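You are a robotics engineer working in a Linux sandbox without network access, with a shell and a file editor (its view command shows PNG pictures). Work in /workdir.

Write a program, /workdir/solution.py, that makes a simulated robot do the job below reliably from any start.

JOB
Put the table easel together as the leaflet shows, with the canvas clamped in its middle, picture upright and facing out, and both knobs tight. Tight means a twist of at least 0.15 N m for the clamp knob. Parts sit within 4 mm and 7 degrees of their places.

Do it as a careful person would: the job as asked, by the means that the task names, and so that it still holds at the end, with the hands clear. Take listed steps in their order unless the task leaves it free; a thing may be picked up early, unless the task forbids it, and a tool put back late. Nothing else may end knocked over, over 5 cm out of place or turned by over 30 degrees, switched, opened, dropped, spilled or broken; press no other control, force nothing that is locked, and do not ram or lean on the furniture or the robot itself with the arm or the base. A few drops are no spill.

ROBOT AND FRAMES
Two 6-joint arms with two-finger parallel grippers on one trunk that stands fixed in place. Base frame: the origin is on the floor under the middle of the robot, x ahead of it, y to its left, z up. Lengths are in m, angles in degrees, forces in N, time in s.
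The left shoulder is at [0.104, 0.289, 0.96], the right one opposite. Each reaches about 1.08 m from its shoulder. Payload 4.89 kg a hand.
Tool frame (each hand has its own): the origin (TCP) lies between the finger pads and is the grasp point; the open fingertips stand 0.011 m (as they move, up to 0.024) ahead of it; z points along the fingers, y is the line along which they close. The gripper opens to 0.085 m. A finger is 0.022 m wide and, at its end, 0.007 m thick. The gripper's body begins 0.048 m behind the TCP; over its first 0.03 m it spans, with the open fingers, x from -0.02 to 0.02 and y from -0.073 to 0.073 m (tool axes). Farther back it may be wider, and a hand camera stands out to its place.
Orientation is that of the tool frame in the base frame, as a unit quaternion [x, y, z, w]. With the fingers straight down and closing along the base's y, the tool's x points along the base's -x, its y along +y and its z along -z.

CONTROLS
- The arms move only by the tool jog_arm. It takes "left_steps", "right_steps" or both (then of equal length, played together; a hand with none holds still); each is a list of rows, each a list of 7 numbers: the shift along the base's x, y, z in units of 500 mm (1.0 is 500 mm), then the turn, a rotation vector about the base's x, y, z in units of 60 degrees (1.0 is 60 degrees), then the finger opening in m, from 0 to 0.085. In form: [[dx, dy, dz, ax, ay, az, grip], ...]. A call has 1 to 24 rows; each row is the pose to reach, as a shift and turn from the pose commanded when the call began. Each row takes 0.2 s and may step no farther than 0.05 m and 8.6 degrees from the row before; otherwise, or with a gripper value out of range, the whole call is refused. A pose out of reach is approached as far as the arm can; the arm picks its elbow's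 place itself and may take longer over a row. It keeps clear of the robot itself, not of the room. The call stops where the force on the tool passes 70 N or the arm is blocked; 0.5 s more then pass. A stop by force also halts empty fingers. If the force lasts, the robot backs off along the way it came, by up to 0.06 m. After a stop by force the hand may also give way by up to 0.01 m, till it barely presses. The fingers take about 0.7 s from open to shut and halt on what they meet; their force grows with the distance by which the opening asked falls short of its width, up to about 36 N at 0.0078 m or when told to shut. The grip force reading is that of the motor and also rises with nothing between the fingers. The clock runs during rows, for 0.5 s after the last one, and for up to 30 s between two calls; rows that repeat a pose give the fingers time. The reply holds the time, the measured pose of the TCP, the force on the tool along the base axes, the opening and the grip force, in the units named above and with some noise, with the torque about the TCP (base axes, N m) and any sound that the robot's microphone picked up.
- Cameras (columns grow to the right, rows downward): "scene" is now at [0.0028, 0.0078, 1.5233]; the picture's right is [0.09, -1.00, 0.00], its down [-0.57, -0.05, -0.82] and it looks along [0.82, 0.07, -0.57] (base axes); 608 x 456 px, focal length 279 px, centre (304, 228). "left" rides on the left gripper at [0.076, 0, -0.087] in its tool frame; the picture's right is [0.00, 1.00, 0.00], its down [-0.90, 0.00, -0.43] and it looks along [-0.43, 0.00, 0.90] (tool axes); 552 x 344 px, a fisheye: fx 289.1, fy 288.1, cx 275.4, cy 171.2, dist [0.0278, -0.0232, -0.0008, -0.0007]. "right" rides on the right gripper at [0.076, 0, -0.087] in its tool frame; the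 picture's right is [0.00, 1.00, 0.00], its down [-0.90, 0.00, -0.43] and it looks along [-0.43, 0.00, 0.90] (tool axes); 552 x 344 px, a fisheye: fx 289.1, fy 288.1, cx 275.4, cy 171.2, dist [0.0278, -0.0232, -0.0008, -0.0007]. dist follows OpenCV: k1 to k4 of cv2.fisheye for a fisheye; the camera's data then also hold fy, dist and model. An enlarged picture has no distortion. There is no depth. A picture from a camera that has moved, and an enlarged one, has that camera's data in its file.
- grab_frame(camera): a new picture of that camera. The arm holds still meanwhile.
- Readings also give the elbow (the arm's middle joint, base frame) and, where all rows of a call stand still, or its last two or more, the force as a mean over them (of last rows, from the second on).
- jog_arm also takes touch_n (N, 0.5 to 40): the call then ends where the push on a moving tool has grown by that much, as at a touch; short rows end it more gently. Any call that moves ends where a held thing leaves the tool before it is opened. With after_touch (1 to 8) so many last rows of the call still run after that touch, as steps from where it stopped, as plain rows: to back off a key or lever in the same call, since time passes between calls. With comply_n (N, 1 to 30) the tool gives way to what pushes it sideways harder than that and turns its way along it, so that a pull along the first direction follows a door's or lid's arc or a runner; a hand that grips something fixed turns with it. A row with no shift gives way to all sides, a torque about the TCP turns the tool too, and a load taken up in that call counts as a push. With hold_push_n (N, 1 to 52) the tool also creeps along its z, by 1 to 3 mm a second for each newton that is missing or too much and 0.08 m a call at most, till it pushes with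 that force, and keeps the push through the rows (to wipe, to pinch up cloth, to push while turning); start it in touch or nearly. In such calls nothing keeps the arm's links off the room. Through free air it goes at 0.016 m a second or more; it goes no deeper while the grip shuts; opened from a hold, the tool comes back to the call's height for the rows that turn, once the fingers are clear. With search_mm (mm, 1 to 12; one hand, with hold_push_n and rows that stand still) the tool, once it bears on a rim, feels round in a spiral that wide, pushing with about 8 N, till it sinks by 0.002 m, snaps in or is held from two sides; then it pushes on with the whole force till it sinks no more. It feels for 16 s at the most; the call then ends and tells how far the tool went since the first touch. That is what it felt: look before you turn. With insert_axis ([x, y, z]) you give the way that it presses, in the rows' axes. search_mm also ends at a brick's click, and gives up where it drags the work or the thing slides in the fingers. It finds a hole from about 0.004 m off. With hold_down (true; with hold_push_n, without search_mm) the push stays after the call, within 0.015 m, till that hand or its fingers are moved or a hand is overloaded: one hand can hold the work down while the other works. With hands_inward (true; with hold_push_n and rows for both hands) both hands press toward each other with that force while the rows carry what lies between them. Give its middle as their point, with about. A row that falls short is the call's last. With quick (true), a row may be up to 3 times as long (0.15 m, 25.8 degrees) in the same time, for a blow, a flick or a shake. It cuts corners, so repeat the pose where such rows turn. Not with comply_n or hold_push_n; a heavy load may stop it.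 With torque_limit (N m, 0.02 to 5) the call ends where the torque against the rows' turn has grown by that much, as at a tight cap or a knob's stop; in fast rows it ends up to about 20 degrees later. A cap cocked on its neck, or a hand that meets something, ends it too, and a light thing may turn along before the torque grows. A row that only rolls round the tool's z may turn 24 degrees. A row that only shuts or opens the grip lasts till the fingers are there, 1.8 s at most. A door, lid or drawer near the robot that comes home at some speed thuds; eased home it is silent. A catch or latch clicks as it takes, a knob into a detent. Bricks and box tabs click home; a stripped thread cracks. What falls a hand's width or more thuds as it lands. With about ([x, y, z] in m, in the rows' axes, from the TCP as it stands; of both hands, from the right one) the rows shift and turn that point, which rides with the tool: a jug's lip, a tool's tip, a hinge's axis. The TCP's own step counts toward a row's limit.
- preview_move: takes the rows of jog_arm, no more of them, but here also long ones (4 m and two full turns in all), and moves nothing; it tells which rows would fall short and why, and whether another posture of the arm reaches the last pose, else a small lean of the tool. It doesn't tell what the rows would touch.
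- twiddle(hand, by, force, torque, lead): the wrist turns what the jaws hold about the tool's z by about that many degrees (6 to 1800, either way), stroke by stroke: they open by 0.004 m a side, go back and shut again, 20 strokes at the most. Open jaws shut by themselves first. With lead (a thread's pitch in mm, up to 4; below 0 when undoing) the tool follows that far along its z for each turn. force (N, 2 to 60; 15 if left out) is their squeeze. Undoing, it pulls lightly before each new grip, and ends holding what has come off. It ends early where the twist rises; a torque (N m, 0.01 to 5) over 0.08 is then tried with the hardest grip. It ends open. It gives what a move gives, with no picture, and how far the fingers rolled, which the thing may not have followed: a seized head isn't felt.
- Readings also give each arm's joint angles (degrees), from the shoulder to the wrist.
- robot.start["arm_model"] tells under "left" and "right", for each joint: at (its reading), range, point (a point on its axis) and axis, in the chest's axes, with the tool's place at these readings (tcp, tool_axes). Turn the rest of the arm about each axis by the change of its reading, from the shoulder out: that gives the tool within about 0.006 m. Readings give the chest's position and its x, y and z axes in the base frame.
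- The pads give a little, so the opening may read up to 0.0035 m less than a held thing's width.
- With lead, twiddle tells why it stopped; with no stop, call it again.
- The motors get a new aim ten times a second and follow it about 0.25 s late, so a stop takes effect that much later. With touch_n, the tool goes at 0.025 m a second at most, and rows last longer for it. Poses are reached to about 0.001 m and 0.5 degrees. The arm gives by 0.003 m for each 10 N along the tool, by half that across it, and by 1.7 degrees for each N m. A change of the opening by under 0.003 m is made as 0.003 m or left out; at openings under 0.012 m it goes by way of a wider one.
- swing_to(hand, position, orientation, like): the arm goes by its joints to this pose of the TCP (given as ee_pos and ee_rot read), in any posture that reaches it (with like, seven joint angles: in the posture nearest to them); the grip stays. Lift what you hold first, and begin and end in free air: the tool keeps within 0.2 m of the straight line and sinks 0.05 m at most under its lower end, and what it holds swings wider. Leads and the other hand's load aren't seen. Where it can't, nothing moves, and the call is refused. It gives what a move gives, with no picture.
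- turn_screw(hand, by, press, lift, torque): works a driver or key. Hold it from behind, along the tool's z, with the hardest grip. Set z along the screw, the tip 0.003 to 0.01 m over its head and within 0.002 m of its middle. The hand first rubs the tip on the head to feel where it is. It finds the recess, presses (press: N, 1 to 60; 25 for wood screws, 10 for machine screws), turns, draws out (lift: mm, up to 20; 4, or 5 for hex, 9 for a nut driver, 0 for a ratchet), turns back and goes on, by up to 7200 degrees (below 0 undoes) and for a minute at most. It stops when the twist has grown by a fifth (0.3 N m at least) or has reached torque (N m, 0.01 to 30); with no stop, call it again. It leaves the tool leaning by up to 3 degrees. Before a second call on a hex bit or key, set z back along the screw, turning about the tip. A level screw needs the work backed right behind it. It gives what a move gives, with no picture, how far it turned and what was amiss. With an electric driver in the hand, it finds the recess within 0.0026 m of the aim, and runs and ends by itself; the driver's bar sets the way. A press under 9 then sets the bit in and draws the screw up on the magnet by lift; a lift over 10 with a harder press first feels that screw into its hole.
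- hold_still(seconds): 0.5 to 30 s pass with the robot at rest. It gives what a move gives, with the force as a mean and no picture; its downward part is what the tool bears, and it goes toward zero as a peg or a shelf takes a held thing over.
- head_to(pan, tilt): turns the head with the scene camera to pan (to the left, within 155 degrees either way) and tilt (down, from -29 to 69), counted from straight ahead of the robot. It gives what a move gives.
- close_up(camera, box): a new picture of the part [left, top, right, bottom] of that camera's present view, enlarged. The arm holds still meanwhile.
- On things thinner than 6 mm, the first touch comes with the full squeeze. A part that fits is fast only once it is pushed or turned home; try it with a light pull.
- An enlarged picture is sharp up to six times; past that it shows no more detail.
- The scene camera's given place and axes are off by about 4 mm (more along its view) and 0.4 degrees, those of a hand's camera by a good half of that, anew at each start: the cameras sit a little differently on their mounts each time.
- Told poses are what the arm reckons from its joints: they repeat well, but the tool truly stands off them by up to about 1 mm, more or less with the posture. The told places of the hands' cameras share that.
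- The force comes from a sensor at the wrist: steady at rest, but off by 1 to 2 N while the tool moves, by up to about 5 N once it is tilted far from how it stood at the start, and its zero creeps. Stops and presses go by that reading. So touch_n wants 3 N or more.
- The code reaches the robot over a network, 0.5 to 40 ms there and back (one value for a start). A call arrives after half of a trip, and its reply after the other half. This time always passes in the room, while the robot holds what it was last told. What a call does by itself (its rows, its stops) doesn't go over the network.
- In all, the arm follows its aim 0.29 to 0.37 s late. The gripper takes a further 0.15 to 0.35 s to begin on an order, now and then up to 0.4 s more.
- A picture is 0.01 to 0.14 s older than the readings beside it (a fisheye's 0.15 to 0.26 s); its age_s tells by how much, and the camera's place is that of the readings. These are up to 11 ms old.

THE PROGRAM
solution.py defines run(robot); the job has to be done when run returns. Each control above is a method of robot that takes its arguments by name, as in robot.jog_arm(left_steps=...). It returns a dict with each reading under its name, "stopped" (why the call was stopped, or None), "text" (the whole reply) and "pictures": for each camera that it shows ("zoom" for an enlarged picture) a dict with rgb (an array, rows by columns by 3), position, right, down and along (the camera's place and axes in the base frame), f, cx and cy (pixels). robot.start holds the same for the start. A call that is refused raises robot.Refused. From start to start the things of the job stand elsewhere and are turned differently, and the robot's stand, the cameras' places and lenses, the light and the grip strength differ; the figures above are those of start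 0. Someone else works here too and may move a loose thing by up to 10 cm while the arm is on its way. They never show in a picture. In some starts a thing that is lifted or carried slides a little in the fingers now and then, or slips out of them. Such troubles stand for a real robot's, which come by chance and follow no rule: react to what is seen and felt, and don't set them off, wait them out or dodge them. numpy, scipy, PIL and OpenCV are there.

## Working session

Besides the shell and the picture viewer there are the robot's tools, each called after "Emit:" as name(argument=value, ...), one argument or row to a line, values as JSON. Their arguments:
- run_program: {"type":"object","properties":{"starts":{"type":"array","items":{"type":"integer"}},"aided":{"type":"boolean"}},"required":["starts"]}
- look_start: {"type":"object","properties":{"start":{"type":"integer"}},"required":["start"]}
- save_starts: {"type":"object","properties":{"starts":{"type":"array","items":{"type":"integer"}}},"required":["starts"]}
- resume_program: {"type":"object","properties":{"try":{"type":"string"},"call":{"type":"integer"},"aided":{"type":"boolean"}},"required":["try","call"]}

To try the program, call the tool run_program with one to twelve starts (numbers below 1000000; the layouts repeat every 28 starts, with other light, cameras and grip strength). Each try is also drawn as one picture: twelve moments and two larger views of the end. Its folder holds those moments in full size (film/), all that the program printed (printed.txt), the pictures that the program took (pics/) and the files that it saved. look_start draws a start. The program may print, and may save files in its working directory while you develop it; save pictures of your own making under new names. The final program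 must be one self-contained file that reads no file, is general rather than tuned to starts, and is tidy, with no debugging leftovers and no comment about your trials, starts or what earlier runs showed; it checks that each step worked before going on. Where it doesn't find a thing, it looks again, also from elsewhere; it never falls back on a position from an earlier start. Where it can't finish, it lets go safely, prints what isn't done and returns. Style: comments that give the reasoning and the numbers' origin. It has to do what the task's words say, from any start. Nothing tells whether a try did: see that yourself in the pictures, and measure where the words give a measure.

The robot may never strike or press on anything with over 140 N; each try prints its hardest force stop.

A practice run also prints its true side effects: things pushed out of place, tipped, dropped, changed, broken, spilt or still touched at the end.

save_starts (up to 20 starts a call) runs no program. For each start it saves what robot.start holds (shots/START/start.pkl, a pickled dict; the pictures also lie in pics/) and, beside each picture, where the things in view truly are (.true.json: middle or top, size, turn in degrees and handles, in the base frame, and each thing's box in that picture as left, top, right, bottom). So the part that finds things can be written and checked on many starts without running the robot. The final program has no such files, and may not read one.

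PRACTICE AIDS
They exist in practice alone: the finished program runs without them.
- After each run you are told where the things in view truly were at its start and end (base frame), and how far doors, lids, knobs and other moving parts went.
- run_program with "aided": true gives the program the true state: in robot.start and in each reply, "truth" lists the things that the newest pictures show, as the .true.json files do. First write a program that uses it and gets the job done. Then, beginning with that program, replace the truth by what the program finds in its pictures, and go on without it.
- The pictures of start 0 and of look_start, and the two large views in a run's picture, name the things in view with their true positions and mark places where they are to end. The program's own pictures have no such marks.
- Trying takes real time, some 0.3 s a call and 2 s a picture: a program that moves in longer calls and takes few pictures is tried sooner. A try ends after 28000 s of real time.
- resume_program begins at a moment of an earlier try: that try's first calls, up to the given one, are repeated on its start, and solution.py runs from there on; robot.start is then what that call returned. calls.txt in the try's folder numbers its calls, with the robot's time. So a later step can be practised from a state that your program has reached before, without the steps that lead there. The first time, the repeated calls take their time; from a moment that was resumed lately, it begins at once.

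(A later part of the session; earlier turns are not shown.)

```bash
cd /workdir/dev; cat s6x_find.py
```

```text
# ---------------------------------------------------------------------------
# Finding a part that may lie anywhere on the table, on any side. Knobs and cup
# mirror their surroundings, so this too goes by edges and not by colour.
# ---------------------------------------------------------------------------

SIDES = Rotation.random(150, random_state=0).apply(Z)       # directions to see a part from
CELL = 3 * MM


@functools.lru_cache(maxsize=None)
def outlines(kind):
    """For each of the SIDES, 40 visible edge points, spread over the part, and their tangents."""
    size, result = kind.size, []
    for eye in kind.middle + 0.5 * SIDES:
        points, tangents = kind.shape.edges(eye)
        shown = kind.shape.entry(eye, points) == 1
        points, tangents = points[shown], tangents[shown]
        features = np.hstack([points / np.sqrt(size * size.max()), 0.2 * np.abs(tangents)])
        apart, chosen = np.full(len(points), np.inf), [0]
        while len(chosen) < 40:
            apart = np.minimum(apart, ((features - features[chosen[-1]]) ** 2).sum(1))
            chosen.append(apart.argmax())
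        result.append((points[chosen], tangents[chosen]))
    return np.array(result, np.float32)


class Clues:
    """The edges in a view that no known thing accounts for."""

    def __init__(self, view, world):
        self.view, eye = view, view.place[:3, 3]
        dx, dy = (cv2.Sobel(view.tones, cv2.CV_32F, *order, scale=0.25) for order in ((1, 0), (0, 1)))
        xx, yy, xy = (dx * dx).sum(2), (dy * dy).sum(2), (dx * dy).sum(2)
        across, change = 0.5 * np.arctan2(2 * xy, xx - yy), np.sqrt(xx + yy)
        # Less its own surroundings, the change no longer shows the soft edges of shadows.
        sharp = np.clip(100 * (change - cv2.blur(change, (7, 7))) / (view.grain + 0.04), 0, 3e4)
        edges = cv2.Canny(np.int16(sharp * np.cos(across)), np.int16(sharp * np.sin(across)),
                          60, 150, L2gradient=True)
        for thing in world:
            points = thing.edges(eye)[0]
            for pixel in view.project(points[view.shows(points, world)])[0]:
                cv2.circle(edges, np.int32(pixel + 0.5), 2, 0, -1)
        self.edges = edges
        # For eight directions of edge: how many pixels it is to the nearest one.
        self.distance = np.array([
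            cv2.distanceTransform(np.uint8((edges == 0) | (np.abs(np.cos(across - along)) > 0.42)),
                                  cv2.DIST_L2, 3) for along in np.arange(8) * np.pi / 8])
        # How deep the view is clear, for every fourth pixel.
        pixels = np.mgrid[:view.size[1]:4, :view.size[0]:4][::-1].transpose(1, 2, 0) + 2
        rays = np.dstack([(pixels - view.centre) / view.focal, np.ones(pixels.shape[:2])])
        rays = rays.reshape(-1, 3) @ view.place[:3, :3].T
        depth = 2 * np.min([thing.entry(eye, eye + 2 * rays) for thing in world], axis=0)
        depth[balls_hide(view.robot_balls, eye, eye + rays * depth[:, None])] = 0
        self.depth = depth.reshape(pixels.shape[:2])

    def pixels(self, local):
        """Columns and rows of points in the camera's frame, and whether they are in sight."""
        depth = np.maximum(local[..., 2], 0.01)
        columns, rows = (np.int32(local[..., k] / depth * self.view.focal + self.view.centre[k] + 0.5)
                         for k in (0, 1))
        inside = (columns > 0) & (rows > 0) & (columns < self.view.size[0]) & (rows < self.view.size[1])
        columns, rows = columns * inside, rows * inside
        return columns, rows, inside & (depth < self.depth[rows // 4, columns // 4] + 0.008)

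    def busyness(self, spots, radius):
        """How many edges there are round these spots, from 0 to 1; NaN where they are hidden."""
        local = apply(inv(self.view.place), spots)
        columns, rows, shown = self.pixels(local)
        if not shown.any():
            return np.full(len(spots), np.nan)
        width = 1 + int(2 * radius * self.view.focal / np.median(local[shown, 2]))
        density = cv2.blur(np.float32(self.edges > 0), (width, width)) * width / 3
        return np.where(shown, np.minimum(density[rows, columns], 1), np.nan)

    def match(self, kind, places, blur):
        """For each place: how many of the outline's points meet an edge, and how many show."""
        into = np.float32(inv(self.view.place) @ places)
        toward = -((into[:, :3, 3] + into[:, :3, :3] @ kind.middle)[:, None] @ into[:, :3, :3])[:, 0]
        turned = outlines(kind)[(toward @ SIDES.T).argmax(1)] @ into[:, None, :3, :3].swapaxes(2, 3)
        local, run = turned[:, 0] + into[:, None, :3, 3], turned[:, 1]
        columns, rows, shown = self.pixels(local)
        run = run[..., :2] * local[..., 2:] - local[..., :2] * run[..., 2:]
        direction = np.int32(np.arctan2(run[..., 1], run[..., 0]) * 8 / np.pi + 8.5) % 8
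        miss = self.distance[direction, rows, columns] * local[..., 2] / self.view.focal
        return (shown / (1 + (miss / blur) ** 2)).sum(1), shown.sum(1)


class Ground:
    """The heights of the table and of what is known to lie on it, in the board's frame."""

    def __init__(self, board, world):
        xs, ys = (np.arange(low * MM, high * MM, CELL) for low, high in AREA)
        self.board, self.corner = board, np.array([xs[0], ys[0]])
        self.spots = np.array(list(itertools.product(xs, ys, (0,))))
        tops, bottoms = (apply(board, self.spots + z * Z) for z in (0.07, -0.03))
        share = np.ones(len(tops))
        for thing in world:
            low, high = thing.corners().min(0) - CELL, thing.corners().max(0) + CELL
            over = ((tops > low) & (tops < high))[:, :2].all(1)
            share[over] = np.minimum(share[over], thing.entry(tops[over], bottoms[over]))
        heights = np.float32(0.07 - 0.1 * np.maximum(share, 0)).reshape(len(xs), len(ys))
        self.heights = cv2.erode(heights, np.ones((2, 2), np.uint8))
        self.spots[:, 2] = self.heights.ravel()

    def lay(self, kind, spots, spins):
        """The places of parts that are so turned and let down with their middles over the spots."""
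        axes = spins.as_matrix()
        points = kind.shape.points[::1 + len(kind.shape.points) // 80] - kind.middle
        points = np.float32(points) @ np.float32(axes).swapaxes(1, 2)
        cells = np.int32((points[..., :2] + (spots - self.corner)[:, None]) / CELL + 1)
        cells = np.clip(cells, 0, np.array(self.heights.shape) - 1)
        heights = (self.heights[cells[..., 0], cells[..., 1]] - points[..., 2]).max(1)
        places = np.tile(np.eye(4), (len(spots), 1, 1))
        places[:, :3, :3] = axes
        places[:, :3, 3] = np.column_stack([spots, heights]) - axes @ kind.middle
        return self.board @ places


def lying_spins(kind, count, random):
    """Ways for a part to lie: on a broad side sooner than on a narrow one, and mostly level."""
    sides = Rotation.from_euler("xy", [(0, 90), (90, 0), (0, 0), (0, -90), (-90, 0), (180, 0)], True)
    odds = np.tile(kind.size ** -2.0, 2)
    tilts = random.normal(size=(count, 3)) * random.choice((0, 0.1, 0.35), (count, 1))
    return (Rotation.from_rotvec(random.uniform(0, 2 * np.pi, (count, 1)) * Z)
            * Rotation.from_rotvec(tilts) * sides[random.choice(6, count, p=odds / odds.sum())])


def likely_places(kind, clues, ground, random):
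    """Scatters the part where there are edges to account for, and improves the best throws."""
    size = kind.size
    spots = apply(ground.board, ground.spots + size.min() / 2 * Z)
    busy = np.array([clue.busyness(spots, 0.65 * np.median(size)) for clue in clues])
    odds = (np.nansum(busy, axis=0) / (np.isfinite(busy).sum(0) + 0.3)) ** 4 + 1e-9
    count = 8000 if kind.round else 32000
    spots = ground.spots[random.choice(len(spots), count, p=odds / odds.sum()), :2]
    spins = lying_spins(kind, count, random)

    def scores(spots, spins, blur):
        result = []
        for first in range(0, len(spots), 4000):
            places = ground.lay(kind, spots[first:first + 4000], spins[first:first + 4000])
            met, shown = np.sum([clue.match(kind, places, blur) for clue in clues], axis=0)
            result.append((met - 0.2 * shown) / np.sqrt(shown + 40))
        return np.concatenate(result)

    best = np.argsort(-scores(spots, spins, 4 * MM))
    for blur, kept in zip(np.geomspace(4 * MM, 0.8 * MM, 12), np.geomspace(300, 30, 12).astype(int)):
        tries = 3000 // kept
        parents = np.repeat(best[:kept], tries)
        steps = random.normal(size=(len(parents), 5)) * random.uniform(0, 2 * blur, (len(parents), 1))
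        steps[::tries] = 0
        spots = spots[parents] + steps[:, :2]
        spins = spins[parents] * Rotation.from_rotvec(
            steps[:, 2:] * 2 / np.sqrt(size @ size - size ** 2))
        family = scores(spots, spins, blur).reshape(kept, tries)
        best = (family.argmax(1) + np.arange(kept) * tries)[np.argsort(-family.max(1))]
    return ground.lay(kind, spots[best], spins[best])


def flips(kind):
    """No turn, and the half turns that leave a part's outline much the same but change the part."""
    axes = (X,) if len(kind.twins) > 1 else (X, Y, Z)
    return [np.eye(4), *(pose(kind.middle) @ turn(axis, 180) @ pose(-kind.middle) for axis in axes)]


def best_fit(views, part, world, places, mm):
    """Fits the part from each of these places and keeps the best. Returns its support."""
    reach, results = np.linalg.norm(part.kind.size) / 2, []
    for place in places:
        part.place = place
        fit(views, [part], world, [Doubt([part], mm, min(8, np.degrees(mm * MM / reach)))])
        share, count = support(views, [part], world)
        # A third of any edge points meet something by chance; only the rest are evidence.
        results.append(((share - 0.35) * count, share * count / (count + 10), part.place))
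    _, share, part.place = max(results, key=lambda result: result[0])
    return share


def spot_in(rig, kind, views):
    """Where the views show a part of this kind that isn't known yet, or None."""
    part, world = Thing(kind), rig.seen()
    clues = [Clues(view, world) for view in views]
    places = []
    for place in likely_places(kind, clues, Ground(rig.board.place, world), rig.random):
        if all(np.abs(apply(place, kind.middle) - apply(other, kind.middle)).max() > 6 * MM
               or angle(place[:3, 2], other[:3, 2]) > 20 for other in places):
            places.append(place)
    share = best_fit(views, part, [*world, part], places[:3], 2)
    met, shown = np.sum([clue.match(kind, part.place[None], MM) for clue in clues], axis=0)[:, 0]
    return part.place if share > 0.4 and met > 0.3 * shown + 3 else None


def look_round(rig, spot, reach, bearing=0):
    """Pictures of a spot from two sides, by the hand that is nearer to it."""
    hand = "left" if apply(inv(rig.board.place), spot)[1] > -0.1 else "right"
    rig.park(OTHER[hand])
    views = []
    for side in (1, -1):
        with contextlib.suppress(Short):
            direction = apply(turn(Z, bearing), (0.3, 0.55 * side, -1))
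            views.append(rig.look_over(hand, spot, reach, direction))
    return views


def confirm(rig, part, guess, known_side_up):
    """Sets the part's place if close views bear the guess out, and tells whether they do."""
    kind = part.kind
    views = look_round(rig, apply(guess, kind.middle), kind.size.max() / 2 / MM + 20)
    part.place = guess
    for mm in (2, 8):
        share = best_fit(views, part, rig.seen(), [guess], mm)
        if not known_side_up or gap(part.place, guess)[1] > 20:
            share = best_fit(views, part, rig.seen(), [part.place @ flip for flip in flips(kind)], 2)
        if share > 0.6:
            part.rested = part.place
            return True
    part.place = None
    return False


def locate(rig, part, guess=None, views=()):
    """Finds a part: at the guess or in the given views, else on a tour of the table."""
    part.place, rig.searching = None, True
    found = guess is not None and confirm(rig, part, guess, True)
    # Without a guess the tour begins on the board's free right half.
    start = apply(rig.board.place, (0.16, -0.26, 0)) if guess is None else apply(guess, part.kind.middle)
    start[2] = rig.board.place[2, 3]
    stops = apply(rig.board.place, list(itertools.product((-0.06, 0.16), (-0.36, -0.12, 0.1, 0.32), (0,))))
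    stops = [start, *sorted(stops, key=lambda stop: np.linalg.norm(stop - start))]
    tour = (look_round(rig, stop, 150, bearing) + [rig.snap("scene", cube(stop, (150, 150, 25)))]
            for bearing in (0, 70) for stop in stops)
    for views in () if found else itertools.chain([views] if views else [], tour):
        guess = spot_in(rig, part.kind, views)
        if guess is not None and confirm(rig, part, guess, False):
            break
    rig.searching = False
```

```bash
cd /workdir/dev; cat s7_handle.py
```

```text
# ---------------------------------------------------------------------------
# Taking parts up and passing them from hand to hand
#
# The easel is too far away for a hand to come at it from above, so the flat
# parts must be held from the front, by faces on which they lie. The hands pass
# each part on until one has it in a grasp that suits its place.
# ---------------------------------------------------------------------------

PLAY = 14 * MM          # how much wider than a part the fingers open round it
LET_GO = 8 * MM         # ... and to leave it
STANDOFFS = (0, 0.012, 0.025, 0.04, 0.06)      # places on a hand's straight way in, m from the grasp
LIFT = 0.035            # frees any part from its holder
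# Where a part is out of reach square on: degrees by which the hand may be turned and tipped.
# A standing canvas can tip by 9 degrees in its rack; a lying part can turn on the table.
SKEWS = {True: ([(0, 0)], [(0, -4), (0, 4)], [(0, -7), (0, 7)]),
         False: ([(0, 0)], [(-10, 0), (10, 0)], [(-20, 0), (20, 0)])}


class Grasp:
    """A pinch, and the tool's pose in the part's frame.

    With askew, the hand is put at that pose instead, wider open, and the closing
    fingers turn the part into the grasp.
    """

    def __init__(self, pinch, tool, cost=0.0, askew=None, twin=np.eye(4)):
        self.pinch, self.tool, self.cost, self.twin = pinch, tool, cost, twin
        self.entry = tool if askew is None else askew
        self.opening = round(min(WIDE_OPEN, pinch.width + (PLAY if askew is None else 3 * PLAY)), 3)

    def balls(self, standoffs=(0,), opening=None):
        """The open hand, in the part's frame."""
        return np.vstack([placed_balls(self.entry @ pose(-standoff * Z),
                                       hand_balls(opening or self.opening))
                          for standoff in standoffs])

    def turned(self, twin):
        """The same grasp on a part that is turned into itself."""
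        return Grasp(self.pinch, twin @ self.tool, self.cost, twin=twin)


def grasp_at(pinch, spot, approach, closing, bite, cost=0.0):
    """The grasp whose fingertips reach bite mm past spot (mm), coming along approach."""
    tool = frame(np.array(spot) * MM, approach, closing)
    return Grasp(pinch, tool @ pose((bite * MM - fingertip(pinch.width)) * Z), cost)


@functools.lru_cache(maxsize=None)
def all_grasps(kind):
    """Grasps all over a kind of part, the surest first."""
    grasps, reach = [], np.linalg.norm(kind.corners - kind.middle, axis=1).max()
    for pinch in kind.pinches:
        tip, half = fingertip(pinch.width), pinch.size / 2
        face = np.array(list(itertools.product(np.arange(-half[0] + MM, half[0], 2 * MM), (0,),
                                               np.arange(-half[1] + MM, half[1], 2 * MM))))
        inset = np.maximum(half - 7 * MM, 0)
        spots = [np.linspace(-h, h, 1 + 2 * round(h / (15 * MM))) if h > 7.5 * MM else (0,)
                 for h in inset]
        centre = apply(inv(pinch.at), kind.middle)
        for x, z, lean, bite in itertools.product(*spots, range(0, 360, 15), (4, 8, 13)):
            tool = pose((x, 0, z)) @ turn(Y, lean) @ pose((bite * MM - tip) * Z)
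            local = apply(inv(tool), face)
            touched = face[(np.abs(local[:, 0]) < 11 * MM) & (local[:, 2] < tip)
                           & (local[:, 2] > tip - 36 * MM)]
            # A wide patch of contact near the part's middle holds it best against turning.
            patch = np.linalg.norm(touched - touched.mean(0), axis=1).mean()
            lever = np.hypot(*(touched.mean(0) - centre)[::2])
            depth = tip - apply(inv(tool), touched.mean(0))[2]
            cost = (0.2 * reach + 0.5 * lever) / (4 * patch) + 4 * MM / depth
            for roll in (0, 180):
                grasp = Grasp(pinch, pinch.at @ tool @ turn(Z, roll), cost)
                shut = grasp.balls(opening=round(pinch.width, 4) + 4 * MM)
                if kind.solids.clearance(shut) > 1.5 * MM:
                    grasps.append(grasp)
    return sorted(grasps, key=lambda grasp: grasp.cost)


def side_by_side(one, other, room):
    """Whether two hands can hold a part at once, and each come from free air and go there."""
    if angle(one.tool[:3, 2], other.tool[:3, 2]) < 55:
        return False
    return all(ball_clearance(staying.balls(), going.balls([standoff])) > room + 4 * standoff ** 2
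               for standoff in STANDOFFS for staying, going in ((one, other), (other, one)))


def meeting(rig, part, grasps, count=6000):
    """Where to hold a part for both hands to have it by these grasps, or None.

    That is low over the front of the board, so that a part that slips stays on the table.
    """
    places = np.tile(np.eye(4), (count, 1, 1))
    places[:, :3, :3] = Rotation.random(count, random_state=rig.random).as_matrix()
    spots = rig.random.uniform((-0.11, -0.3, 0.09), (-0.02, 0.05, 0.22), (count, 3))
    places[:, :3, 3] = apply(rig.board.place, spots) - places[:, :3, :3] @ part.kind.middle
    joints = {hand: solve_arm(hand, places @ grasp.tool) for hand, grasp in grasps.items()}
    costs = 10 * spots[:, 2] + (1 - places[:, 2, 2])
    for hand, grasp in grasps.items():
        costs += strain(joints[hand]) + strain(solve_arm(hand, places @ grasp.tool @ shift(z=-70)))
    solids = rig.solids(but=[part])
    for i in in_order(costs, 150):
        links = [arm_at(hand, joints[hand][i])[1] for hand in grasps]
        hands = [placed_balls(places[i], grasp.balls(STANDOFFS[::4])) for grasp in grasps.values()]
        if (solids.clearance(np.vstack([*links, *hands, placed_balls(places[i], part.kind.balls)]))
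                > 25 * MM and ball_clearance(links[0], np.vstack([links[1], hands[1]])) > 25 * MM
                and ball_clearance(links[1], hands[0]) > 25 * MM):
            return places[i]
    return None


def relay(rig, part, hand, grasp, wanted, count):
    """So many passes, each a (grasp, place), that bring a held part into a wanted grasp; or None."""
    taker, tries = OTHER[hand], 0
    if not wanted[taker if count % 2 else hand]:
        return None
    room = min(6 * MM, 0.1 * part.kind.size.max())
    for option in wanted[taker] if count == 1 else all_grasps(part.kind)[:2500]:
        if not side_by_side(grasp, option, room):
            continue
        later = [] if count == 1 else relay(rig, part, taker, option, wanted, count - 1)
        if later is not None:
            place = meeting(rig, part, {hand: grasp, taker: option})
            if place is not None:
                return [(option, place), *later]
        tries += 1
        if tries > (10 if count == 1 else 150):
            break
    return None


def way_in(part, hand, grasp, solids):
    """Room that the hand has at a grasp on a lying part, and the direction to come in from."""
    tool = part.place @ grasp.entry
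    for way in (unit(Z - share * tool[:3, 2]) for share in (0, 1, 100)):
        tools = [moved(tool, way * standoff) for standoff in STANDOFFS]
        joints = solve_arm(hand, np.array([*tools, moved(tool, LIFT * Z)]))
        if np.isnan(joints).any():
            continue
        coming = np.vstack([placed_balls(T, hand_balls(grasp.opening)) for T in tools])
        room = solids.clearance(np.vstack([coming, placed_balls(tool, hand_balls(grasp.pinch.width))]))
        if (room > 1.5 * MM and solids.clearance(arm_at(hand, joints[0])[1]) > 3 * MM
                and part.kind.solids.clearance(placed_balls(inv(part.place), coming)) > 1.5 * MM):
            return room, way
    return None


def pick_options(rig, part, hand, grasps, skew, most):
    """The best of these grasps that the hand can take where the part lies: (cost, grasp, way).

    skew: by how many degrees the hand is turned about the vertical and tipped toward a pad,
    round the spot under the fingertips.
    """
    if not grasps:
        return []
    tools = part.place @ np.array([grasp.tool for grasp in grasps])
    pivots = tools[:, :3, 3] + 0.015 * tools[:, :3, 2]
    pivots[:, 2] = part.corners()[:, 2].min()
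    spins = Rotation.from_rotvec(skew[0] * Z + skew[1] * np.cross(Z, tools[:, :3, 1]), degrees=True)
    tools[:, :3, :3] = spins.as_matrix() @ tools[:, :3, :3]
    tools[:, :3, 3] = pivots + spins.apply(tools[:, :3, 3] - pivots)
    costs = strain(solve_arm(hand, tools)) + [grasp.cost for grasp in grasps] + 0.5 * tools[:, 2, 2]
    costs += rig.whim * rig.random.random(len(costs))
    # No finger can get under a part, and no hand can come up from below.
    costs[(np.abs(tools[:, 2, 1]) > 0.6) | (tools[:, 2, 2] > 0.05)] = np.inf
    solids, options = rig.solids(but=[part]), []
    for i in in_order(costs, 2500):
        grasp = Grasp(grasps[i].pinch, grasps[i].tool,
                      askew=inv(part.place) @ tools[i] if any(skew) else None)
        if solids.clearance(placed_balls(part.place, grasp.balls())) > 1.5 * MM:
            found = way_in(part, hand, grasp, solids)
            if found:
                options.append((costs[i] + max(0, 1 - found[0] / (4 * MM)), grasp, found[1]))
                if len(options) == most:
                    break
    return sorted(options, key=lambda option: option[0])


def choose_pick(rig, part, wanted):
    """Grasp, way in and hand for taking the part up, and the fewest passes that are to follow."""
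    standing = np.ptp(part.corners()[:, 2]) > 0.1
    for skews in SKEWS[standing]:
        direct = [(*option, hand) for hand in SIDE for skew in skews
                  for option in pick_options(rig, part, hand, wanted[hand], skew, 5)]
        if direct:
            return *min(direct, key=lambda option: option[0])[1:], []
        options = {hand: sorted((option for skew in skews for option in
                                 pick_options(rig, part, hand, all_grasps(part.kind), skew, 40)),
                                key=lambda option: option[0]) for hand in SIDE}
        for count, hand in itertools.product((1, 2, 3), SIDE):
            for _, grasp, way in options[hand][:40 if count == 1 else 4]:
                passes = relay(rig, part, hand, Grasp(grasp.pinch, grasp.tool), wanted, count)
                if passes:
                    return grasp, way, hand, passes
    raise Setback(f"no grasp for the {part.kind.name}")


def take(rig, hand, part, grasp):
    """Shuts the fingers on the part and checks by their opening that they have it."""
    rig.set_fingers(hand, 0)
    if not -4.5 * MM < rig.width(hand) - grasp.pinch.width < 6 * MM:
        rig.set_fingers(hand, grasp.opening)
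        return False
    # The pads square the part up and centre it; only its place along them is as it was seen.
    error = inv(grasp.entry) @ inv(part.place) @ rig.tool(hand)
    slide = pose(error[:3, 3] * (1, 0, 1)) @ turn(Y, rotation_between(np.eye(4), error)[1])
    part.hand, part.grasp = hand, Grasp(grasp.pinch, grasp.tool @ slide)
    return True


def see_lying(rig, hand, part, near, mm):
    """Fits a part that lies on the table to a picture from the hand. False if it isn't there."""
    corners = part.corners()
    view = rig.snap(hand, np.clip(np.vstack([corners + 0.012, corners - 0.012]),
                                  near - 0.11, near + 0.11))
    before = part.place
    reach = np.linalg.norm(part.kind.corners - part.kind.middle, axis=1).max()
    fit([view], [part], rig.seen(), [Doubt([part], (mm, mm, 0.7), (0.5, 0.5, mm * MM / reach * 40))])
    share, count = support([view], [part], rig.seen())
    if share < 0.45 or count < 20:
        part.place = before
        return False
    return True


def pick_up(rig, part, wanted):
    grasp, way, hand, passes = choose_pick(rig, part, wanted)
    above = moved(part.place @ grasp.entry, way * STANDOFFS[-1])
    make_way(rig, hand, above)
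    rig.set_fingers(hand, grasp.opening)
    rig.travel(hand, above)
    if not see_lying(rig, hand, part, (part.place @ grasp.entry)[:3, 3], 3):
        raise Setback(f"the {part.kind.name} isn't where it was")
    part.rested = part.place
    rig.glide(hand, moved(part.place @ grasp.entry, way * STANDOFFS[2]))
    if rig.glide(hand, part.place @ grasp.entry, 3, touch_n=5) or not take(rig, hand, part, grasp):
        rig.glide(hand, moved(rig.tool(hand), way * STANDOFFS[-1]))
        raise Setback(f"the {hand} hand didn't get the {part.kind.name}")
    if rig.glide(hand, moved(rig.tool(hand), LIFT * Z), 5):
        raise Setback(f"the lift of the {part.kind.name} was stopped")
    return passes


def make_way(rig, hand, tool):
    """Parks the other arm if it stands near where this one is or is to go."""
    both = np.vstack([rig.body(hand), rig.body(hand, solve_arm(hand, tool))])
    if ball_clearance(both, rig.body(OTHER[hand])) < 0.06:
        rig.park(OTHER[hand])


def held_doubt(rig, part, mm, degrees):
    """A held part can slide along the pads and turn between them, and hardly otherwise."""
    pads = rig.tool(part.hand) @ pose((fingertip(part.grasp.pinch.width) - 10 * MM) * Z)
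    return Doubt([part], (mm, 0.7, mm), (0.7, degrees, 0.7), pads)


def see_held(rig, part, views, mates=(), doubts=()):
    """Fits a held part, and the things that it is to meet, to the views."""
    things, world = [part, *mates], rig.seen()
    start = [(member, member.place) for member in world + views]
    results = []
    for mm, degrees in ((2, 2), (7, 9)):
        for member, place in start:
            member.place = place
        for doubt in doubts:
            doubt.step = np.zeros(6)
        fit(views, things, world, [held_doubt(rig, part, mm, degrees), *doubts])
        results.append((support(views, [part], world)[0], [member.place for member, _ in start]))
        if results[-1][0] > 0.7:
            break
    share, places = max(results, key=lambda result: result[0])
    for (member, _), place in zip(start, places):
        member.place = place
    part.grasp = Grasp(part.grasp.pinch, inv(part.place) @ rig.tool(part.hand))
    return share


def hand_over(rig, part, grasp, place):
    """Passes the part to the other hand, unless it has slid so that the hands would meet."""
    giver, taker = part.hand, OTHER[part.hand]
    make_way(rig, giver, place @ part.grasp.tool)
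    rig.travel(giver, place @ part.grasp.tool)
    rig.set_fingers(taker, grasp.opening)
    rig.travel(taker, part.place @ grasp.tool @ pose(-STANDOFFS[-1] * Z))
    views = [rig.snap(hand, np.vstack([part.corners(), cube(part.middle(), 25)]))
             for hand in (taker, giver)]
    if see_held(rig, part, views, doubts=[Doubt(views[1:], 0.5, 0.1)]) < 0.5:
        raise Setback(f"the {part.kind.name} isn't seen in the fingers")
    if not side_by_side(part.grasp, grasp, 0):
        return
    rig.glide(taker, part.place @ grasp.tool @ pose(-STANDOFFS[-1] * Z), rest=0)
    given = part.grasp
    if rig.glide(taker, part.place @ grasp.tool, 3, touch_n=5) or not take(rig, taker, part, grasp):
        rig.glide(taker, rig.tool(taker) @ pose(-STANDOFFS[-1] * Z))
        raise Setback(f"the {taker} hand didn't get the {part.kind.name}")
    rig.set_fingers(giver, given.opening)
    rig.glide(giver, rig.aim[giver] @ pose(-STANDOFFS[-1] * Z), 10)


def set_down(rig, part):
    """Lays a held part down on a free patch of the board, as flat as the grasp allows."""
    hand, kind, count = part.hand, part.kind, 6000
    ground = Ground(rig.board.place, [thing for thing in rig.seen() if thing is not part])
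    spots = rig.random.uniform((-0.1, -0.33), (0.05, 0.3), (count, 2))
    places = ground.lay(kind, spots, lying_spins(kind, count, rig.random))
    tools = places @ part.grasp.tool
    above = shift(z=30) @ tools
    heights = (places[:, :3, :3] @ kind.middle + places[:, :3, 3])[:, 2]
    costs = strain(solve_arm(hand, tools)) + strain(solve_arm(hand, above)) + 200 * heights
    solids, others = rig.solids(), rig.solids(but=[rig.board, rig.room])
    for i in in_order(costs, count):
        if (solids.clearance(rig.body(hand, solve_arm(hand, tools[i]), WIDE_OPEN, load=False)) > 0
                and others.clearance(placed_balls(places[i], kind.balls)) > 25 * MM):
            make_way(rig, hand, above[i])
            rig.travel(hand, above[i])
            rig.glide(hand, shift(z=-10) @ tools[i], 2, touch_n=4)
            return let_go(rig, part)
    raise Setback(f"no room to lay the {kind.name} down")


def let_go(rig, part):
    hand, part.hand, part.rested = part.hand, None, part.place
    open_and_leave(rig, hand)


def open_and_leave(rig, hand):
    rig.set_fingers(hand, rig.width(hand) + LET_GO)
    rig.glide(hand, rig.aim[hand] @ shift(z=-40), 8)


def suits(grasp, wanted):
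    """Whether a grasp is near enough to one of those wanted."""
    gaps = (gap(grasp.tool, other.tool) for other in wanted)
    return any(distance < 6 * MM and degrees < 9 for distance, degrees in gaps)


def fetch(rig, part, wanted):
    """Brings the part into one of the grasps that are wanted for either hand."""
    passes = [] if part.hand else pick_up(rig, part, wanted)
    for _ in range(6):
        if suits(part.grasp, wanted[part.hand]):
            return
        giver = part.hand
        if not (passes and side_by_side(part.grasp, passes[0][0], MM)):
            plans = (relay(rig, part, part.hand, part.grasp, wanted, count) for count in (1, 2, 3))
            passes = next(filter(None, plans), None)
        if passes:
            hand_over(rig, part, *passes[0])
            passes = passes[1:] if part.hand != giver else []
    raise Setback(f"the {part.kind.name} can't be brought into a useful grasp")
```

```bash
cd /workdir/dev; cat s8_easel.py
```

```text
# ---------------------------------------------------------------------------
# Putting the parts in their places
# ---------------------------------------------------------------------------

ATTEMPTS = 9            # at one step


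class Seat:
    """Where a part belongs. It gets there along its own z axis, from above.

    place: gives the part's pose when it is home; mates: the things that it meets on its way;
    rim: how far above home (mm) it first can catch on them; looks: the heights at which it is
    lined up by sight; spots: the points of it (mm) that those pictures are to show, seen about
    along sight; slant: how far it keeps to the front for each mm above the rim; push: the force
    (N) that the easel bears on the way in.
    """

    ways = list(itertools.product(SIDE, (0, 180)))      # hands, and their rolls on the grasps

    def __init__(self, part, place, mates, grasps, rim, looks, spots, sight, push=8, slant=0,
                 offset=np.eye(4)):
        self.part, self.place, self.mates, self.grasps = part, place, mates, grasps
        self.rim, self.looks, self.spots, self.sight = rim, looks, np.array(spots) * MM, sight
        self.push, self.slant, self.offset = push, slant, offset

    def at(self, height):
        return self.place() @ self.offset @ shift(-self.slant * max(0, height - self.rim - 3), 0, height)

    def height(self):
        """How far the part is above home, in mm."""
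        return (inv(self.at(0)) @ self.part.place)[2, 3] / MM

    def is_over(self):
        """Whether the part is on or near its way in."""
        return gap(self.part.place, self.at(self.height()))[0] < 15 * MM and self.height() > -8

    def is_home(self):
        """Whether the part is well within the 4 mm and 7 degrees that the job allows."""
        off = min((inv(self.place()) @ self.part.place @ twin for twin in self.part.kind.twins),
                  key=lambda off: gap(off, np.eye(4))[1])
        middle = self.part.kind.middle
        degrees = angle(off[:3, 2], Z) if self.part.kind.round else gap(off, np.eye(4))[1]
        return np.linalg.norm(apply(off, middle) - middle) < 3 * MM and degrees < 5

    def fill(self, rig):
        bring(rig, self)
        lower(rig, self)
        hand = self.part.hand
        let_go(rig, self.part)
        look_at_seat(rig, self, hand)
        if not self.is_home():
            raise Setback(f"the {self.part.kind.name} didn't stay in its place")


def usable(rig, seat):
    """For each hand the grasps with which it can bring the part home and leave it."""
    solids, wanted = rig.solids(but=[seat.part]), {hand: [] for hand in SIDE}
    for (hand, roll), grasp in itertools.product(seat.ways, seat.grasps):
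        tool = grasp.tool @ turn(Z, roll)
        tools = np.array([seat.at(0) @ tool, seat.at(0) @ tool @ shift(z=-40),
                          seat.at(seat.rim) @ tool, seat.at(seat.looks[0] + 12) @ tool])
        joints = solve_arm(hand, tools)
        if np.isnan(joints).any():
            continue
        fingers = padded(hand_balls(grasp.pinch.width + LET_GO), 0.035)
        finger_room = min(solids.clearance(placed_balls(T, fingers)) for T in tools)
        arm_room = min(solids.clearance(arm_at(hand, q)[1]) for q in joints)
        if finger_room > 0 and arm_room > 2 * MM:
            cost = grasp.cost + strain(joints).max() + max(0, 1 - arm_room / (20 * MM))
            wanted[hand] += map(Grasp(grasp.pinch, tool, cost).turned, seat.part.kind.twins)
    return {hand: sorted(grasps, key=lambda grasp: grasp.cost) for hand, grasps in wanted.items()}


def turn_to_suit(rig, part, wanted):
    """Of the turns that leave the held part the same, takes the one its grasp was chosen for."""
    best = min(wanted, key=lambda grasp: gap(grasp.tool, part.grasp.tool)[1] + 5 * grasp.cost)
    part.grasp = part.grasp.turned(inv(best.twin))
    part.place = rig.tool(part.hand) @ inv(part.grasp.tool)


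def square_up(rig, but=()):
    """Takes the fitted parts to be just in their seats."""
    for thing in rig.easel:
        if thing.seat and thing not in but:
            thing.place = thing.seat.place()


def play_of(rig, part):
    """How far a part of the easel may be from where it would be with everything square."""
    if part.kind is BASE:                   # it has about 1 mm of play in its cleats
        return Doubt(rig.easel, (0.7, 0.7, 0.1), (0.05, 0.05, 0.5))
    if part.kind is UPRIGHT:                # 0.2 mm of play each way in a socket 40 mm deep
        return Doubt([part], 0.4, (0.45, 0.45, 0.8), part.place @ shift(z=SOCKET_DEPTH / 2))
    return Doubt([part], (1.5, 1.5, 0.7), 0.7)


def views_of(rig, hand, points):
    """Pictures by the other hand, this one and the head, and the doubts of their cameras."""
    views = [rig.snap(camera, points) for camera in (OTHER[hand], hand, "scene")]
    return views, [Doubt([view], 0.5, 0.1) for view in views]


def look_at_joint(rig, seat):
    """Finds the held part and its mates in the same pictures, so that camera errors cancel."""
    part = seat.part
    views, doubts = views_of(rig, part.hand, np.vstack(
        [cube(spot, 22) for height in (seat.rim, seat.height())
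         for spot in apply(seat.at(height), seat.spots)]))
    square_up(rig)
    share = see_held(rig, part, views, seat.mates, [play_of(rig, mate) for mate in seat.mates] + doubts)
    square_up(rig, seat.mates)
    if share < 0.5:
        raise Setback(f"the {part.kind.name} isn't seen in the fingers")


def carry(rig, part, place, pace=4, **options):
    """Moves a held part straight to a pose, allowing for how the tool stands off its aim."""
    return rig.line(part.hand, place @ inv(part.place) @ rig.aim[part.hand], pace, **options)


def line_up(rig, seat):
    part, hand = seat.part, seat.part.hand
    above = seat.at(seat.looks[0] + 12) @ part.grasp.tool
    make_way(rig, hand, above)
    rig.travel(hand, above)
    for height in seat.looks:
        if carry(rig, part, seat.at(height), touch_n=6):
            raise Setback(f"the {part.kind.name} met something on its way")
        if height == seat.looks[0]:
            spots = np.vstack([apply(seat.at(h), seat.spots) for h in (seat.rim + 1, height)])
            home = solve_arm(hand, seat.at(0) @ part.grasp.tool)
            sight = np.array(seat.sight) * (1, SIDE[hand], 1)
            rig.watch(OTHER[hand], spots, sight, avoid=rig.body(hand, home))
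        for _ in range(3):
            look_at_joint(rig, seat)
            distance, degrees = gap(part.place, seat.at(height))
            carry(rig, part, seat.at(height))
            if distance < 4 * MM and degrees < 3:
                break


def feel_in(rig, seat, force):
    """From the rim, lets the hand feel round for the way in."""
    hand = seat.part.hand
    rig.play(hand, [rig.aim[hand]] * 4, hold_push_n=force, search_mm=3,
             insert_axis=(-seat.at(0)[:3, 2]).tolist())
    rig.aim[hand] = rig.tool(hand)


def lower(rig, seat):
    part = seat.part
    carry(rig, part, seat.at(seat.rim + 3), 3, touch_n=4, rest=1)
    if slide(rig, seat, min(8, seat.height() - 1), 0.7, 3.5):
        if seat.push >= 8:
            feel_in(rig, seat, 8)
        if seat.height() > seat.rim - 3:
            raise Setback(f"the {part.kind.name} didn't go in")
    if seat.height() > 6:
        slide(rig, seat, seat.height() - 4, 5 if seat.push >= 8 else 1.5, seat.push)
    slide(rig, seat, seat.height() + 4, 0.7, min(5, seat.push))
    if abs(seat.height()) > 3:
        raise Setback(f"the {part.kind.name} isn't home")


def slide(rig, seat, mm, pace, force):
    hand = seat.part.hand
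    return rig.line(hand, moved(rig.aim[hand], -seat.at(0)[:3, 2] * mm * MM), pace, touch_n=force)


def look_at_seat(rig, seat, hand):
    """Finds how a part sits once the hand has left it."""
    part, things = seat.part, [*seat.mates, seat.part]
    views, doubts = views_of(rig, hand, np.vstack(
        [cube(spot, 30) for spot in apply(seat.place(), [*seat.spots, part.kind.middle])]))
    square_up(rig)
    part.place = seat.place()
    fit(views, things, rig.seen(), [play_of(rig, thing) for thing in things] + doubts)
    if support(views, [part], rig.seen())[0] < 0.5:
        raise Setback(f"the {part.kind.name} isn't seen in its place")


def take_stock(rig, seat, start_over):
    """After a setback: backs the part out if it is still held, and else finds out where it is."""
    part = seat.part
    with contextlib.suppress(Setback):
        rig.rest(1.5)                       # fingers that have lost their part need time to shut
    if part.hand:
        if seat.is_over() and seat.height() < seat.looks[0]:
            slide(rig, seat, seat.height() - seat.looks[0], 3, 8)
        if not start_over or part.kind is CANVAS:       # laid flat, the canvas can't be taken again
            return
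        set_down(rig, part)
    if part.place is not None:
        part.place = seat.place() if seat.is_over() and seat.height() < seat.rim else part.rested
    clear_away(rig)
    guess = part.place
    locate(rig, part, guess)
    if part.place is None:
        raise Setback(f"the {part.kind.name} wasn't found")
    if guess is not None and gap(guess, part.place)[0] > 10 * MM:
        # Whatever lay along its way may have been pushed aside.
        trail = np.vstack([placed_balls(between(guess, part.place, share), part.kind.balls)
                           for share in np.linspace(0, 1, 6)])
        for other in [thing for thing in rig.things if thing is not part and thing not in rig.easel]:
            if (other.place is not None
                    and other.kind.solids.clearance(placed_balls(inv(other.place), trail)) < 3 * MM):
                locate(rig, other, other.place)


def clear_away(rig):
    for hand in SIDE:
        if not rig.opening[hand]:
            open_and_leave(rig, hand)
        rig.park(hand)


def bring(rig, seat):
    """Brings the part from wherever it is to just over its seat."""
    wanted = usable(rig, seat)
    fetch(rig, seat.part, wanted)
    turn_to_suit(rig, seat.part, wanted[seat.part.hand])
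    line_up(rig, seat)


def put_in(rig, seat):
    """Does one step of the leaflet, afresh after each setback."""
    part = seat.part
    for attempt in range(ATTEMPTS):
        try:
            rig.whim = 0.4 * max(0, attempt - 1)
            if attempt or part.place is None:
                take_stock(rig, seat, start_over=attempt in (3, 6))
            if part.hand or not seat.is_home():
                seat.fill(rig)
            part.seat = seat
            rig.easel.append(part)
            return
        except Setback as setback:
            print(f"Setback: {setback}.")
    raise Setback(f"the {part.kind.name} couldn't be put in")


# ---------------------------------------------------------------------------
# The knobs. No arm reaches over the studs, so the wrist can't roll them on: the
# hand comes from the front and swings about the stud, stroke by stroke.
# ---------------------------------------------------------------------------

THREAD_START = 6.8      # so far over the rail (mm) a knob that is slipped on meets the thread
THREAD_TURNS = 6        # from there to the rail
PITCH = 1               # mm
# Once a knob bears, its twist grows by 0.011 N m a degree, and one difference of
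# readings is unsure by 0.06 N m. So two short strokes running that each end over
# TIGHT leave it at 0.3 to 0.6 N m, safely over the 0.15 that are asked for.
SHORT_STROKE, TIGHT = 18, 0.2


class Stud(Seat):
    """A knob's seat. Heights count from the start of the thread."""

    ways = [("left", 0)]        # that arm reaches farther round; from below, its camera sees the hole
    tight = False

    def is_home(self):
        return self.tight and super().is_home()

    def fill(self, rig):
        knob, hand = self.part, self.ways[0][0]
        if knob.hand or not self.is_over() or self.height() > self.rim - 3:
            bring(rig, self)
            lower(rig, self)
            # The first stroke is made while the hand still holds the knob square to the stud.
            rig.park(OTHER[hand])
            low = max(-55, sweep(rig, self, hand, knob.grasp.tool)[0])
            swing(rig, hand, self.place(), low, low / 360 * PITCH)
            let_go(rig, knob)
        self.tight = screw_down(rig, self, hand)
        open_and_leave(rig, hand)
        look_at_seat(rig, self, hand)
        if not self.is_home():
            raise Setback("a knob didn't get tight on the rail")


def sweep(rig, seat, hand, tool):
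    """Between which turns about the stud (degrees) the hand is free with this grasp."""
    solids = rig.solids(but=[seat.part])
    balls = padded(hand_balls(KNOB.pinches[0].width + LET_GO), 0.07)    # a swinging wrist cuts corners

    def free(yaw):
        at = seat.place() @ turn(Z, yaw) @ tool
        q, drawn_back = solve_arm(hand, np.array([at, at @ shift(z=-40)]))
        return (strain(q) < 0.6 and strain(drawn_back) < 1.5
                and solids.clearance(placed_balls(at, balls)) > 0
                and solids.clearance(arm_at(hand, q)[1]) > 10 * MM)
    return [way * max(itertools.takewhile(lambda far: free(way * far), range(0, 95, 5)), default=0)
            for way in (-1, 1)]


def swing(rig, hand, axis, degrees, mm):
    """Turns the tool about the z axis of a pose while it moves so far along it."""
    shares = np.linspace(0, 1, int(abs(degrees) / 8.4) + 2)
    rows = [axis @ turn(Z, degrees * share) @ shift(z=mm * share) @ inv(axis) @ rig.aim[hand]
            for share in [*shares[1:], 1]]
    if rig.play(hand, rows):
        raise Setback("a stroke at a knob was stopped")


def height_on_stud(rig, seat, hand):
    """How far over the rail the knob is seen, in mm."""
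    knob, upright = seat.part, seat.mates[0]
    view = rig.snap(hand, cube(knob.middle(), 35))
    fit([view], [upright, knob], rig.seen(), [Doubt([view], 1, 0.1),
                                              Doubt([knob], (0.3, 0.3, 1.5), (1, 1, 0.01), knob.place)])
    return (inv(seat.place()) @ knob.place)[2, 3] / MM


def screw_down(rig, seat, hand):
    """Strokes a knob that is on its stud until it is tight. False if it never gets so."""
    knob, axis = seat.part, seat.place()
    grasp, (low, high) = max(((grasp, sweep(rig, seat, hand, grasp.tool)) for grasp in seat.grasps),
                             key=lambda option: np.ptp(option[1]) - 50 * option[0].cost)
    opening = grasp.pinch.width + LET_GO
    height = (inv(axis) @ knob.place)[2, 3] / MM
    to_go = min(height / PITCH, THREAD_TURNS - 0.2) * 360
    rig.set_fingers(hand, opening)
    rig.travel(hand, axis @ shift(z=height) @ grasp.tool @ shift(z=-40))
    rig.glide(hand, axis @ shift(z=height) @ grasp.tool, 5)

    def twist_read():
        return np.dot(rig.reading[hand + "_ft_torque"], axis[:3, 2])

    yaw = firm = 0
    for stroke in range(70):
        # Long strokes till a quarter turn is left, then short ones.
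        span = np.clip(to_go - 90, SHORT_STROKE, high - low)
        start = np.clip(span / 2, low + span, high)
        swing(rig, hand, axis, start - yaw, max(0, to_go / 360 * PITCH) - height)
        height = max(0, to_go / 360 * PITCH)
        if stroke % 6 == 5:                 # a thread may catch late, and pads may slip
            knob.place = axis @ shift(z=height)
            to_go = max(to_go, (height_on_stud(rig, seat, hand) - 0.4) / PITCH * 360)
        rig.set_fingers(hand, 0)
        if abs(rig.width(hand) - grasp.pinch.width) > 4 * MM:
            raise Setback("a knob isn't on its stud")
        sink = min(height, span / 360 * PITCH)
        swing(rig, hand, axis, -span, -sink)
        yaw, height, to_go = start - span, height - sink, to_go - span
        # The sensor's zero changes with the hand's pose, so it is read again there, unloaded.
        loaded = twist_read()
        rig.set_fingers(hand, opening)
        firm = firm + 1 if loaded - twist_read() > TIGHT else 0
        if firm == 2:
            return True
    return False


# ---------------------------------------------------------------------------
# The job
# ---------------------------------------------------------------------------

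def leaning(degrees, yaw=0):
    """The direction toward the easel's back, tipped down and then turned to the left."""
    return (turn(Z, yaw) @ turn(Y, degrees))[:3, 0]


def seats(rig):
    """The leaflet's steps 2 to 9. Its step 1, the base, lies ready between its cleats."""
    uprights, pegs, knobs = ([t for t in rig.things if t.kind is kind] for kind in (UPRIGHT, PEG, KNOB))
    base, ledge, canvas, clamp, rail, cup = (next(t for t in rig.things if t.kind is kind)
                                             for kind in (BASE, LEDGE, CANVAS, CLAMP, RAIL, CUP))
    both = [(0, -SPAN, 0), (0, SPAN, 0)]

    def across(height):
        """Midway between the uprights, so high above their feet."""
        right, left = (upright.place @ shift(z=height) for upright in uprights)
        return frame((right + left)[:3, 3] / 2, (right + left)[:3, 2], (left - right)[:3, 3])

    def from_front(pinch, bite):
        """Grasps by a bar's thickness, in its middle."""
        spot = pinch.at[:3, 3] / MM - (pinch.size[0] / 2 / MM, 0, 0)
        return [grasp_at(pinch, spot, X, Z, bite)]

    for upright, y in zip(uprights, (-SPAN, SPAN)):
        yield Seat(upright, lambda y=y: base.place @ BLOCK @ shift(0, y, -SOCKET_DEPTH), [base],
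                   [grasp_at(UPRIGHT.pinches[0], (0, 0, 115), leaning(lean), Y, 9, lean / 50)
                    for lean in (15, 25)],
                   SOCKET_DEPTH, [SOCKET_DEPTH + 13], [(0, 0, 0)], (0.6, 0.6, -0.55))
    for peg, upright in zip(pegs, uprights):
        yield Seat(peg, lambda upright=upright: upright.place @ shift(-7, 0, PEG_HOLE) @ ALONG_HOLE,
                   [base, upright],
                   [grasp_at(PEG.pinches[0], (0, 0, 12), leaning(90 + lean), Y, 5, lean / 50)
                    for lean in (15, 25, 35)],
                   PEG_PIN, [PEG_PIN + 8], [(0, 0, -PEG_PIN), (0, 0, 0)], (0.45, 0.8, -0.4), push=3.5)
    ledge_height, from_side = PEG_HOLE + 7, (0.6, 0.75, -0.25)
    rim = UPRIGHT_LENGTH - ledge_height
    yield Seat(ledge, lambda: across(ledge_height), uprights, from_front(LEDGE.pinches[1], 16),
               rim, [rim + 36, rim + 11], both, from_side)
    # Beside an upright, 14 mm of the canvas are free for the fingers. Where the arms don't reach
    # that far back, the canvas is stood on the ledge more upright and settles back by itself.
    by_edge = [grasp_at(CANVAS.pinches[0], (0, 80 * side, z), leaning(lean, -90 * side), X, bite, cost)
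               for side in (1, -1) for z, cost in ((65, 0), (40, 0.2))
               for lean, bite in ((20, 9), (35, 7), (50, 5))]
    for tilt in (0, 5, 10):
        seat = Seat(canvas, lambda: ledge.place @ shift(-15.3, 0, BAR), [ledge, *uprights], by_edge,
                    7, [7 + 15], [(0, -80, 0), (0, 80, 0), (0, 0, 60)], (0.9, 0.3, -0.4), slant=1,
                    offset=shift(-8) @ turn(Y, -tilt) @ shift(8))
        if any(grasp.cost < 0.6 for grasp in usable(rig, seat)["left"]):
            break
    yield seat
    clamp_height = ledge_height + BAR + CANVAS_HEIGHT
    rim = UPRIGHT_LENGTH - clamp_height
    yield Seat(clamp, lambda: across(clamp_height), uprights, from_front(CLAMP.pinches[1], 8),
               rim, [rim + 36, rim + 11], both, from_side)
    rim = STUD_END - UPRIGHT_LENGTH
    yield Seat(rail, lambda: across(UPRIGHT_LENGTH), uprights, from_front(RAIL.pinches[1], 18),
               rim, [rim + 10], both, from_side)
    rim -= RAIL_THICKNESS + THREAD_START
    for knob, upright in zip(knobs, uprights):
        yield Stud(knob, lambda upright=upright: upright.place @ shift(z=UPRIGHT_LENGTH + RAIL_THICKNESS),
                   [upright],
                   [grasp_at(KNOB.pinches[0], (0, 0, 16), leaning(lean), Y, 8, lean / 100)
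                    for lean in (8, 20, 35)],
                   rim, [rim + 6], [(0, 0, 0)], (0.15, 1, 0), push=3, offset=shift(z=THREAD_START))
    yield Seat(cup, lambda: base.place @ CUP_RECESS @ shift(z=-RECESS_DEPTH), [base],
               [grasp_at(CUP.pinches[0], (0, 0, 28), leaning(lean), Y, 8, (90 - lean) / 100)
                for lean in (90, 70, 50, 35)],
               RECESS_DEPTH, [RECESS_DEPTH + 12], [(0, 0, 0)], (0.5, 0.7, -0.5))


def survey(rig):
    """Finds the board, the parts in its holders and the four that lie loose."""
    for attempt in range(3):
        try:
            find_board(rig)
            views = calibrate(rig)
            break
        except Setback:
            if attempt == 2:
                raise
    for kind in (CLAMP, CUP, KNOB, KNOB):
        rig.things.append(Thing(kind))
        with contextlib.suppress(Setback):              # it is looked for again when it is due
            locate(rig, rig.things[-1], views=views)
    rig.searching = False


def run(robot):
    rig = Rig(robot)
    try:
        survey(rig)
        for seat in seats(rig):
            put_in(rig, seat)
        print("The easel is put together, and both knobs are tight.")
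    except (Setback, robot.Refused) as trouble:
        left = ", ".join(thing.kind.name for thing in rig.things if thing not in rig.easel)
        print(f"Not finished: {trouble}. Still to be fitted: {left or 'all parts'}.")
    with contextlib.suppress(Setback, robot.Refused):
        for thing in rig.things:
            if thing.hand:
                set_down(rig, thing)
        if rig.things:
            clear_away(rig)
```

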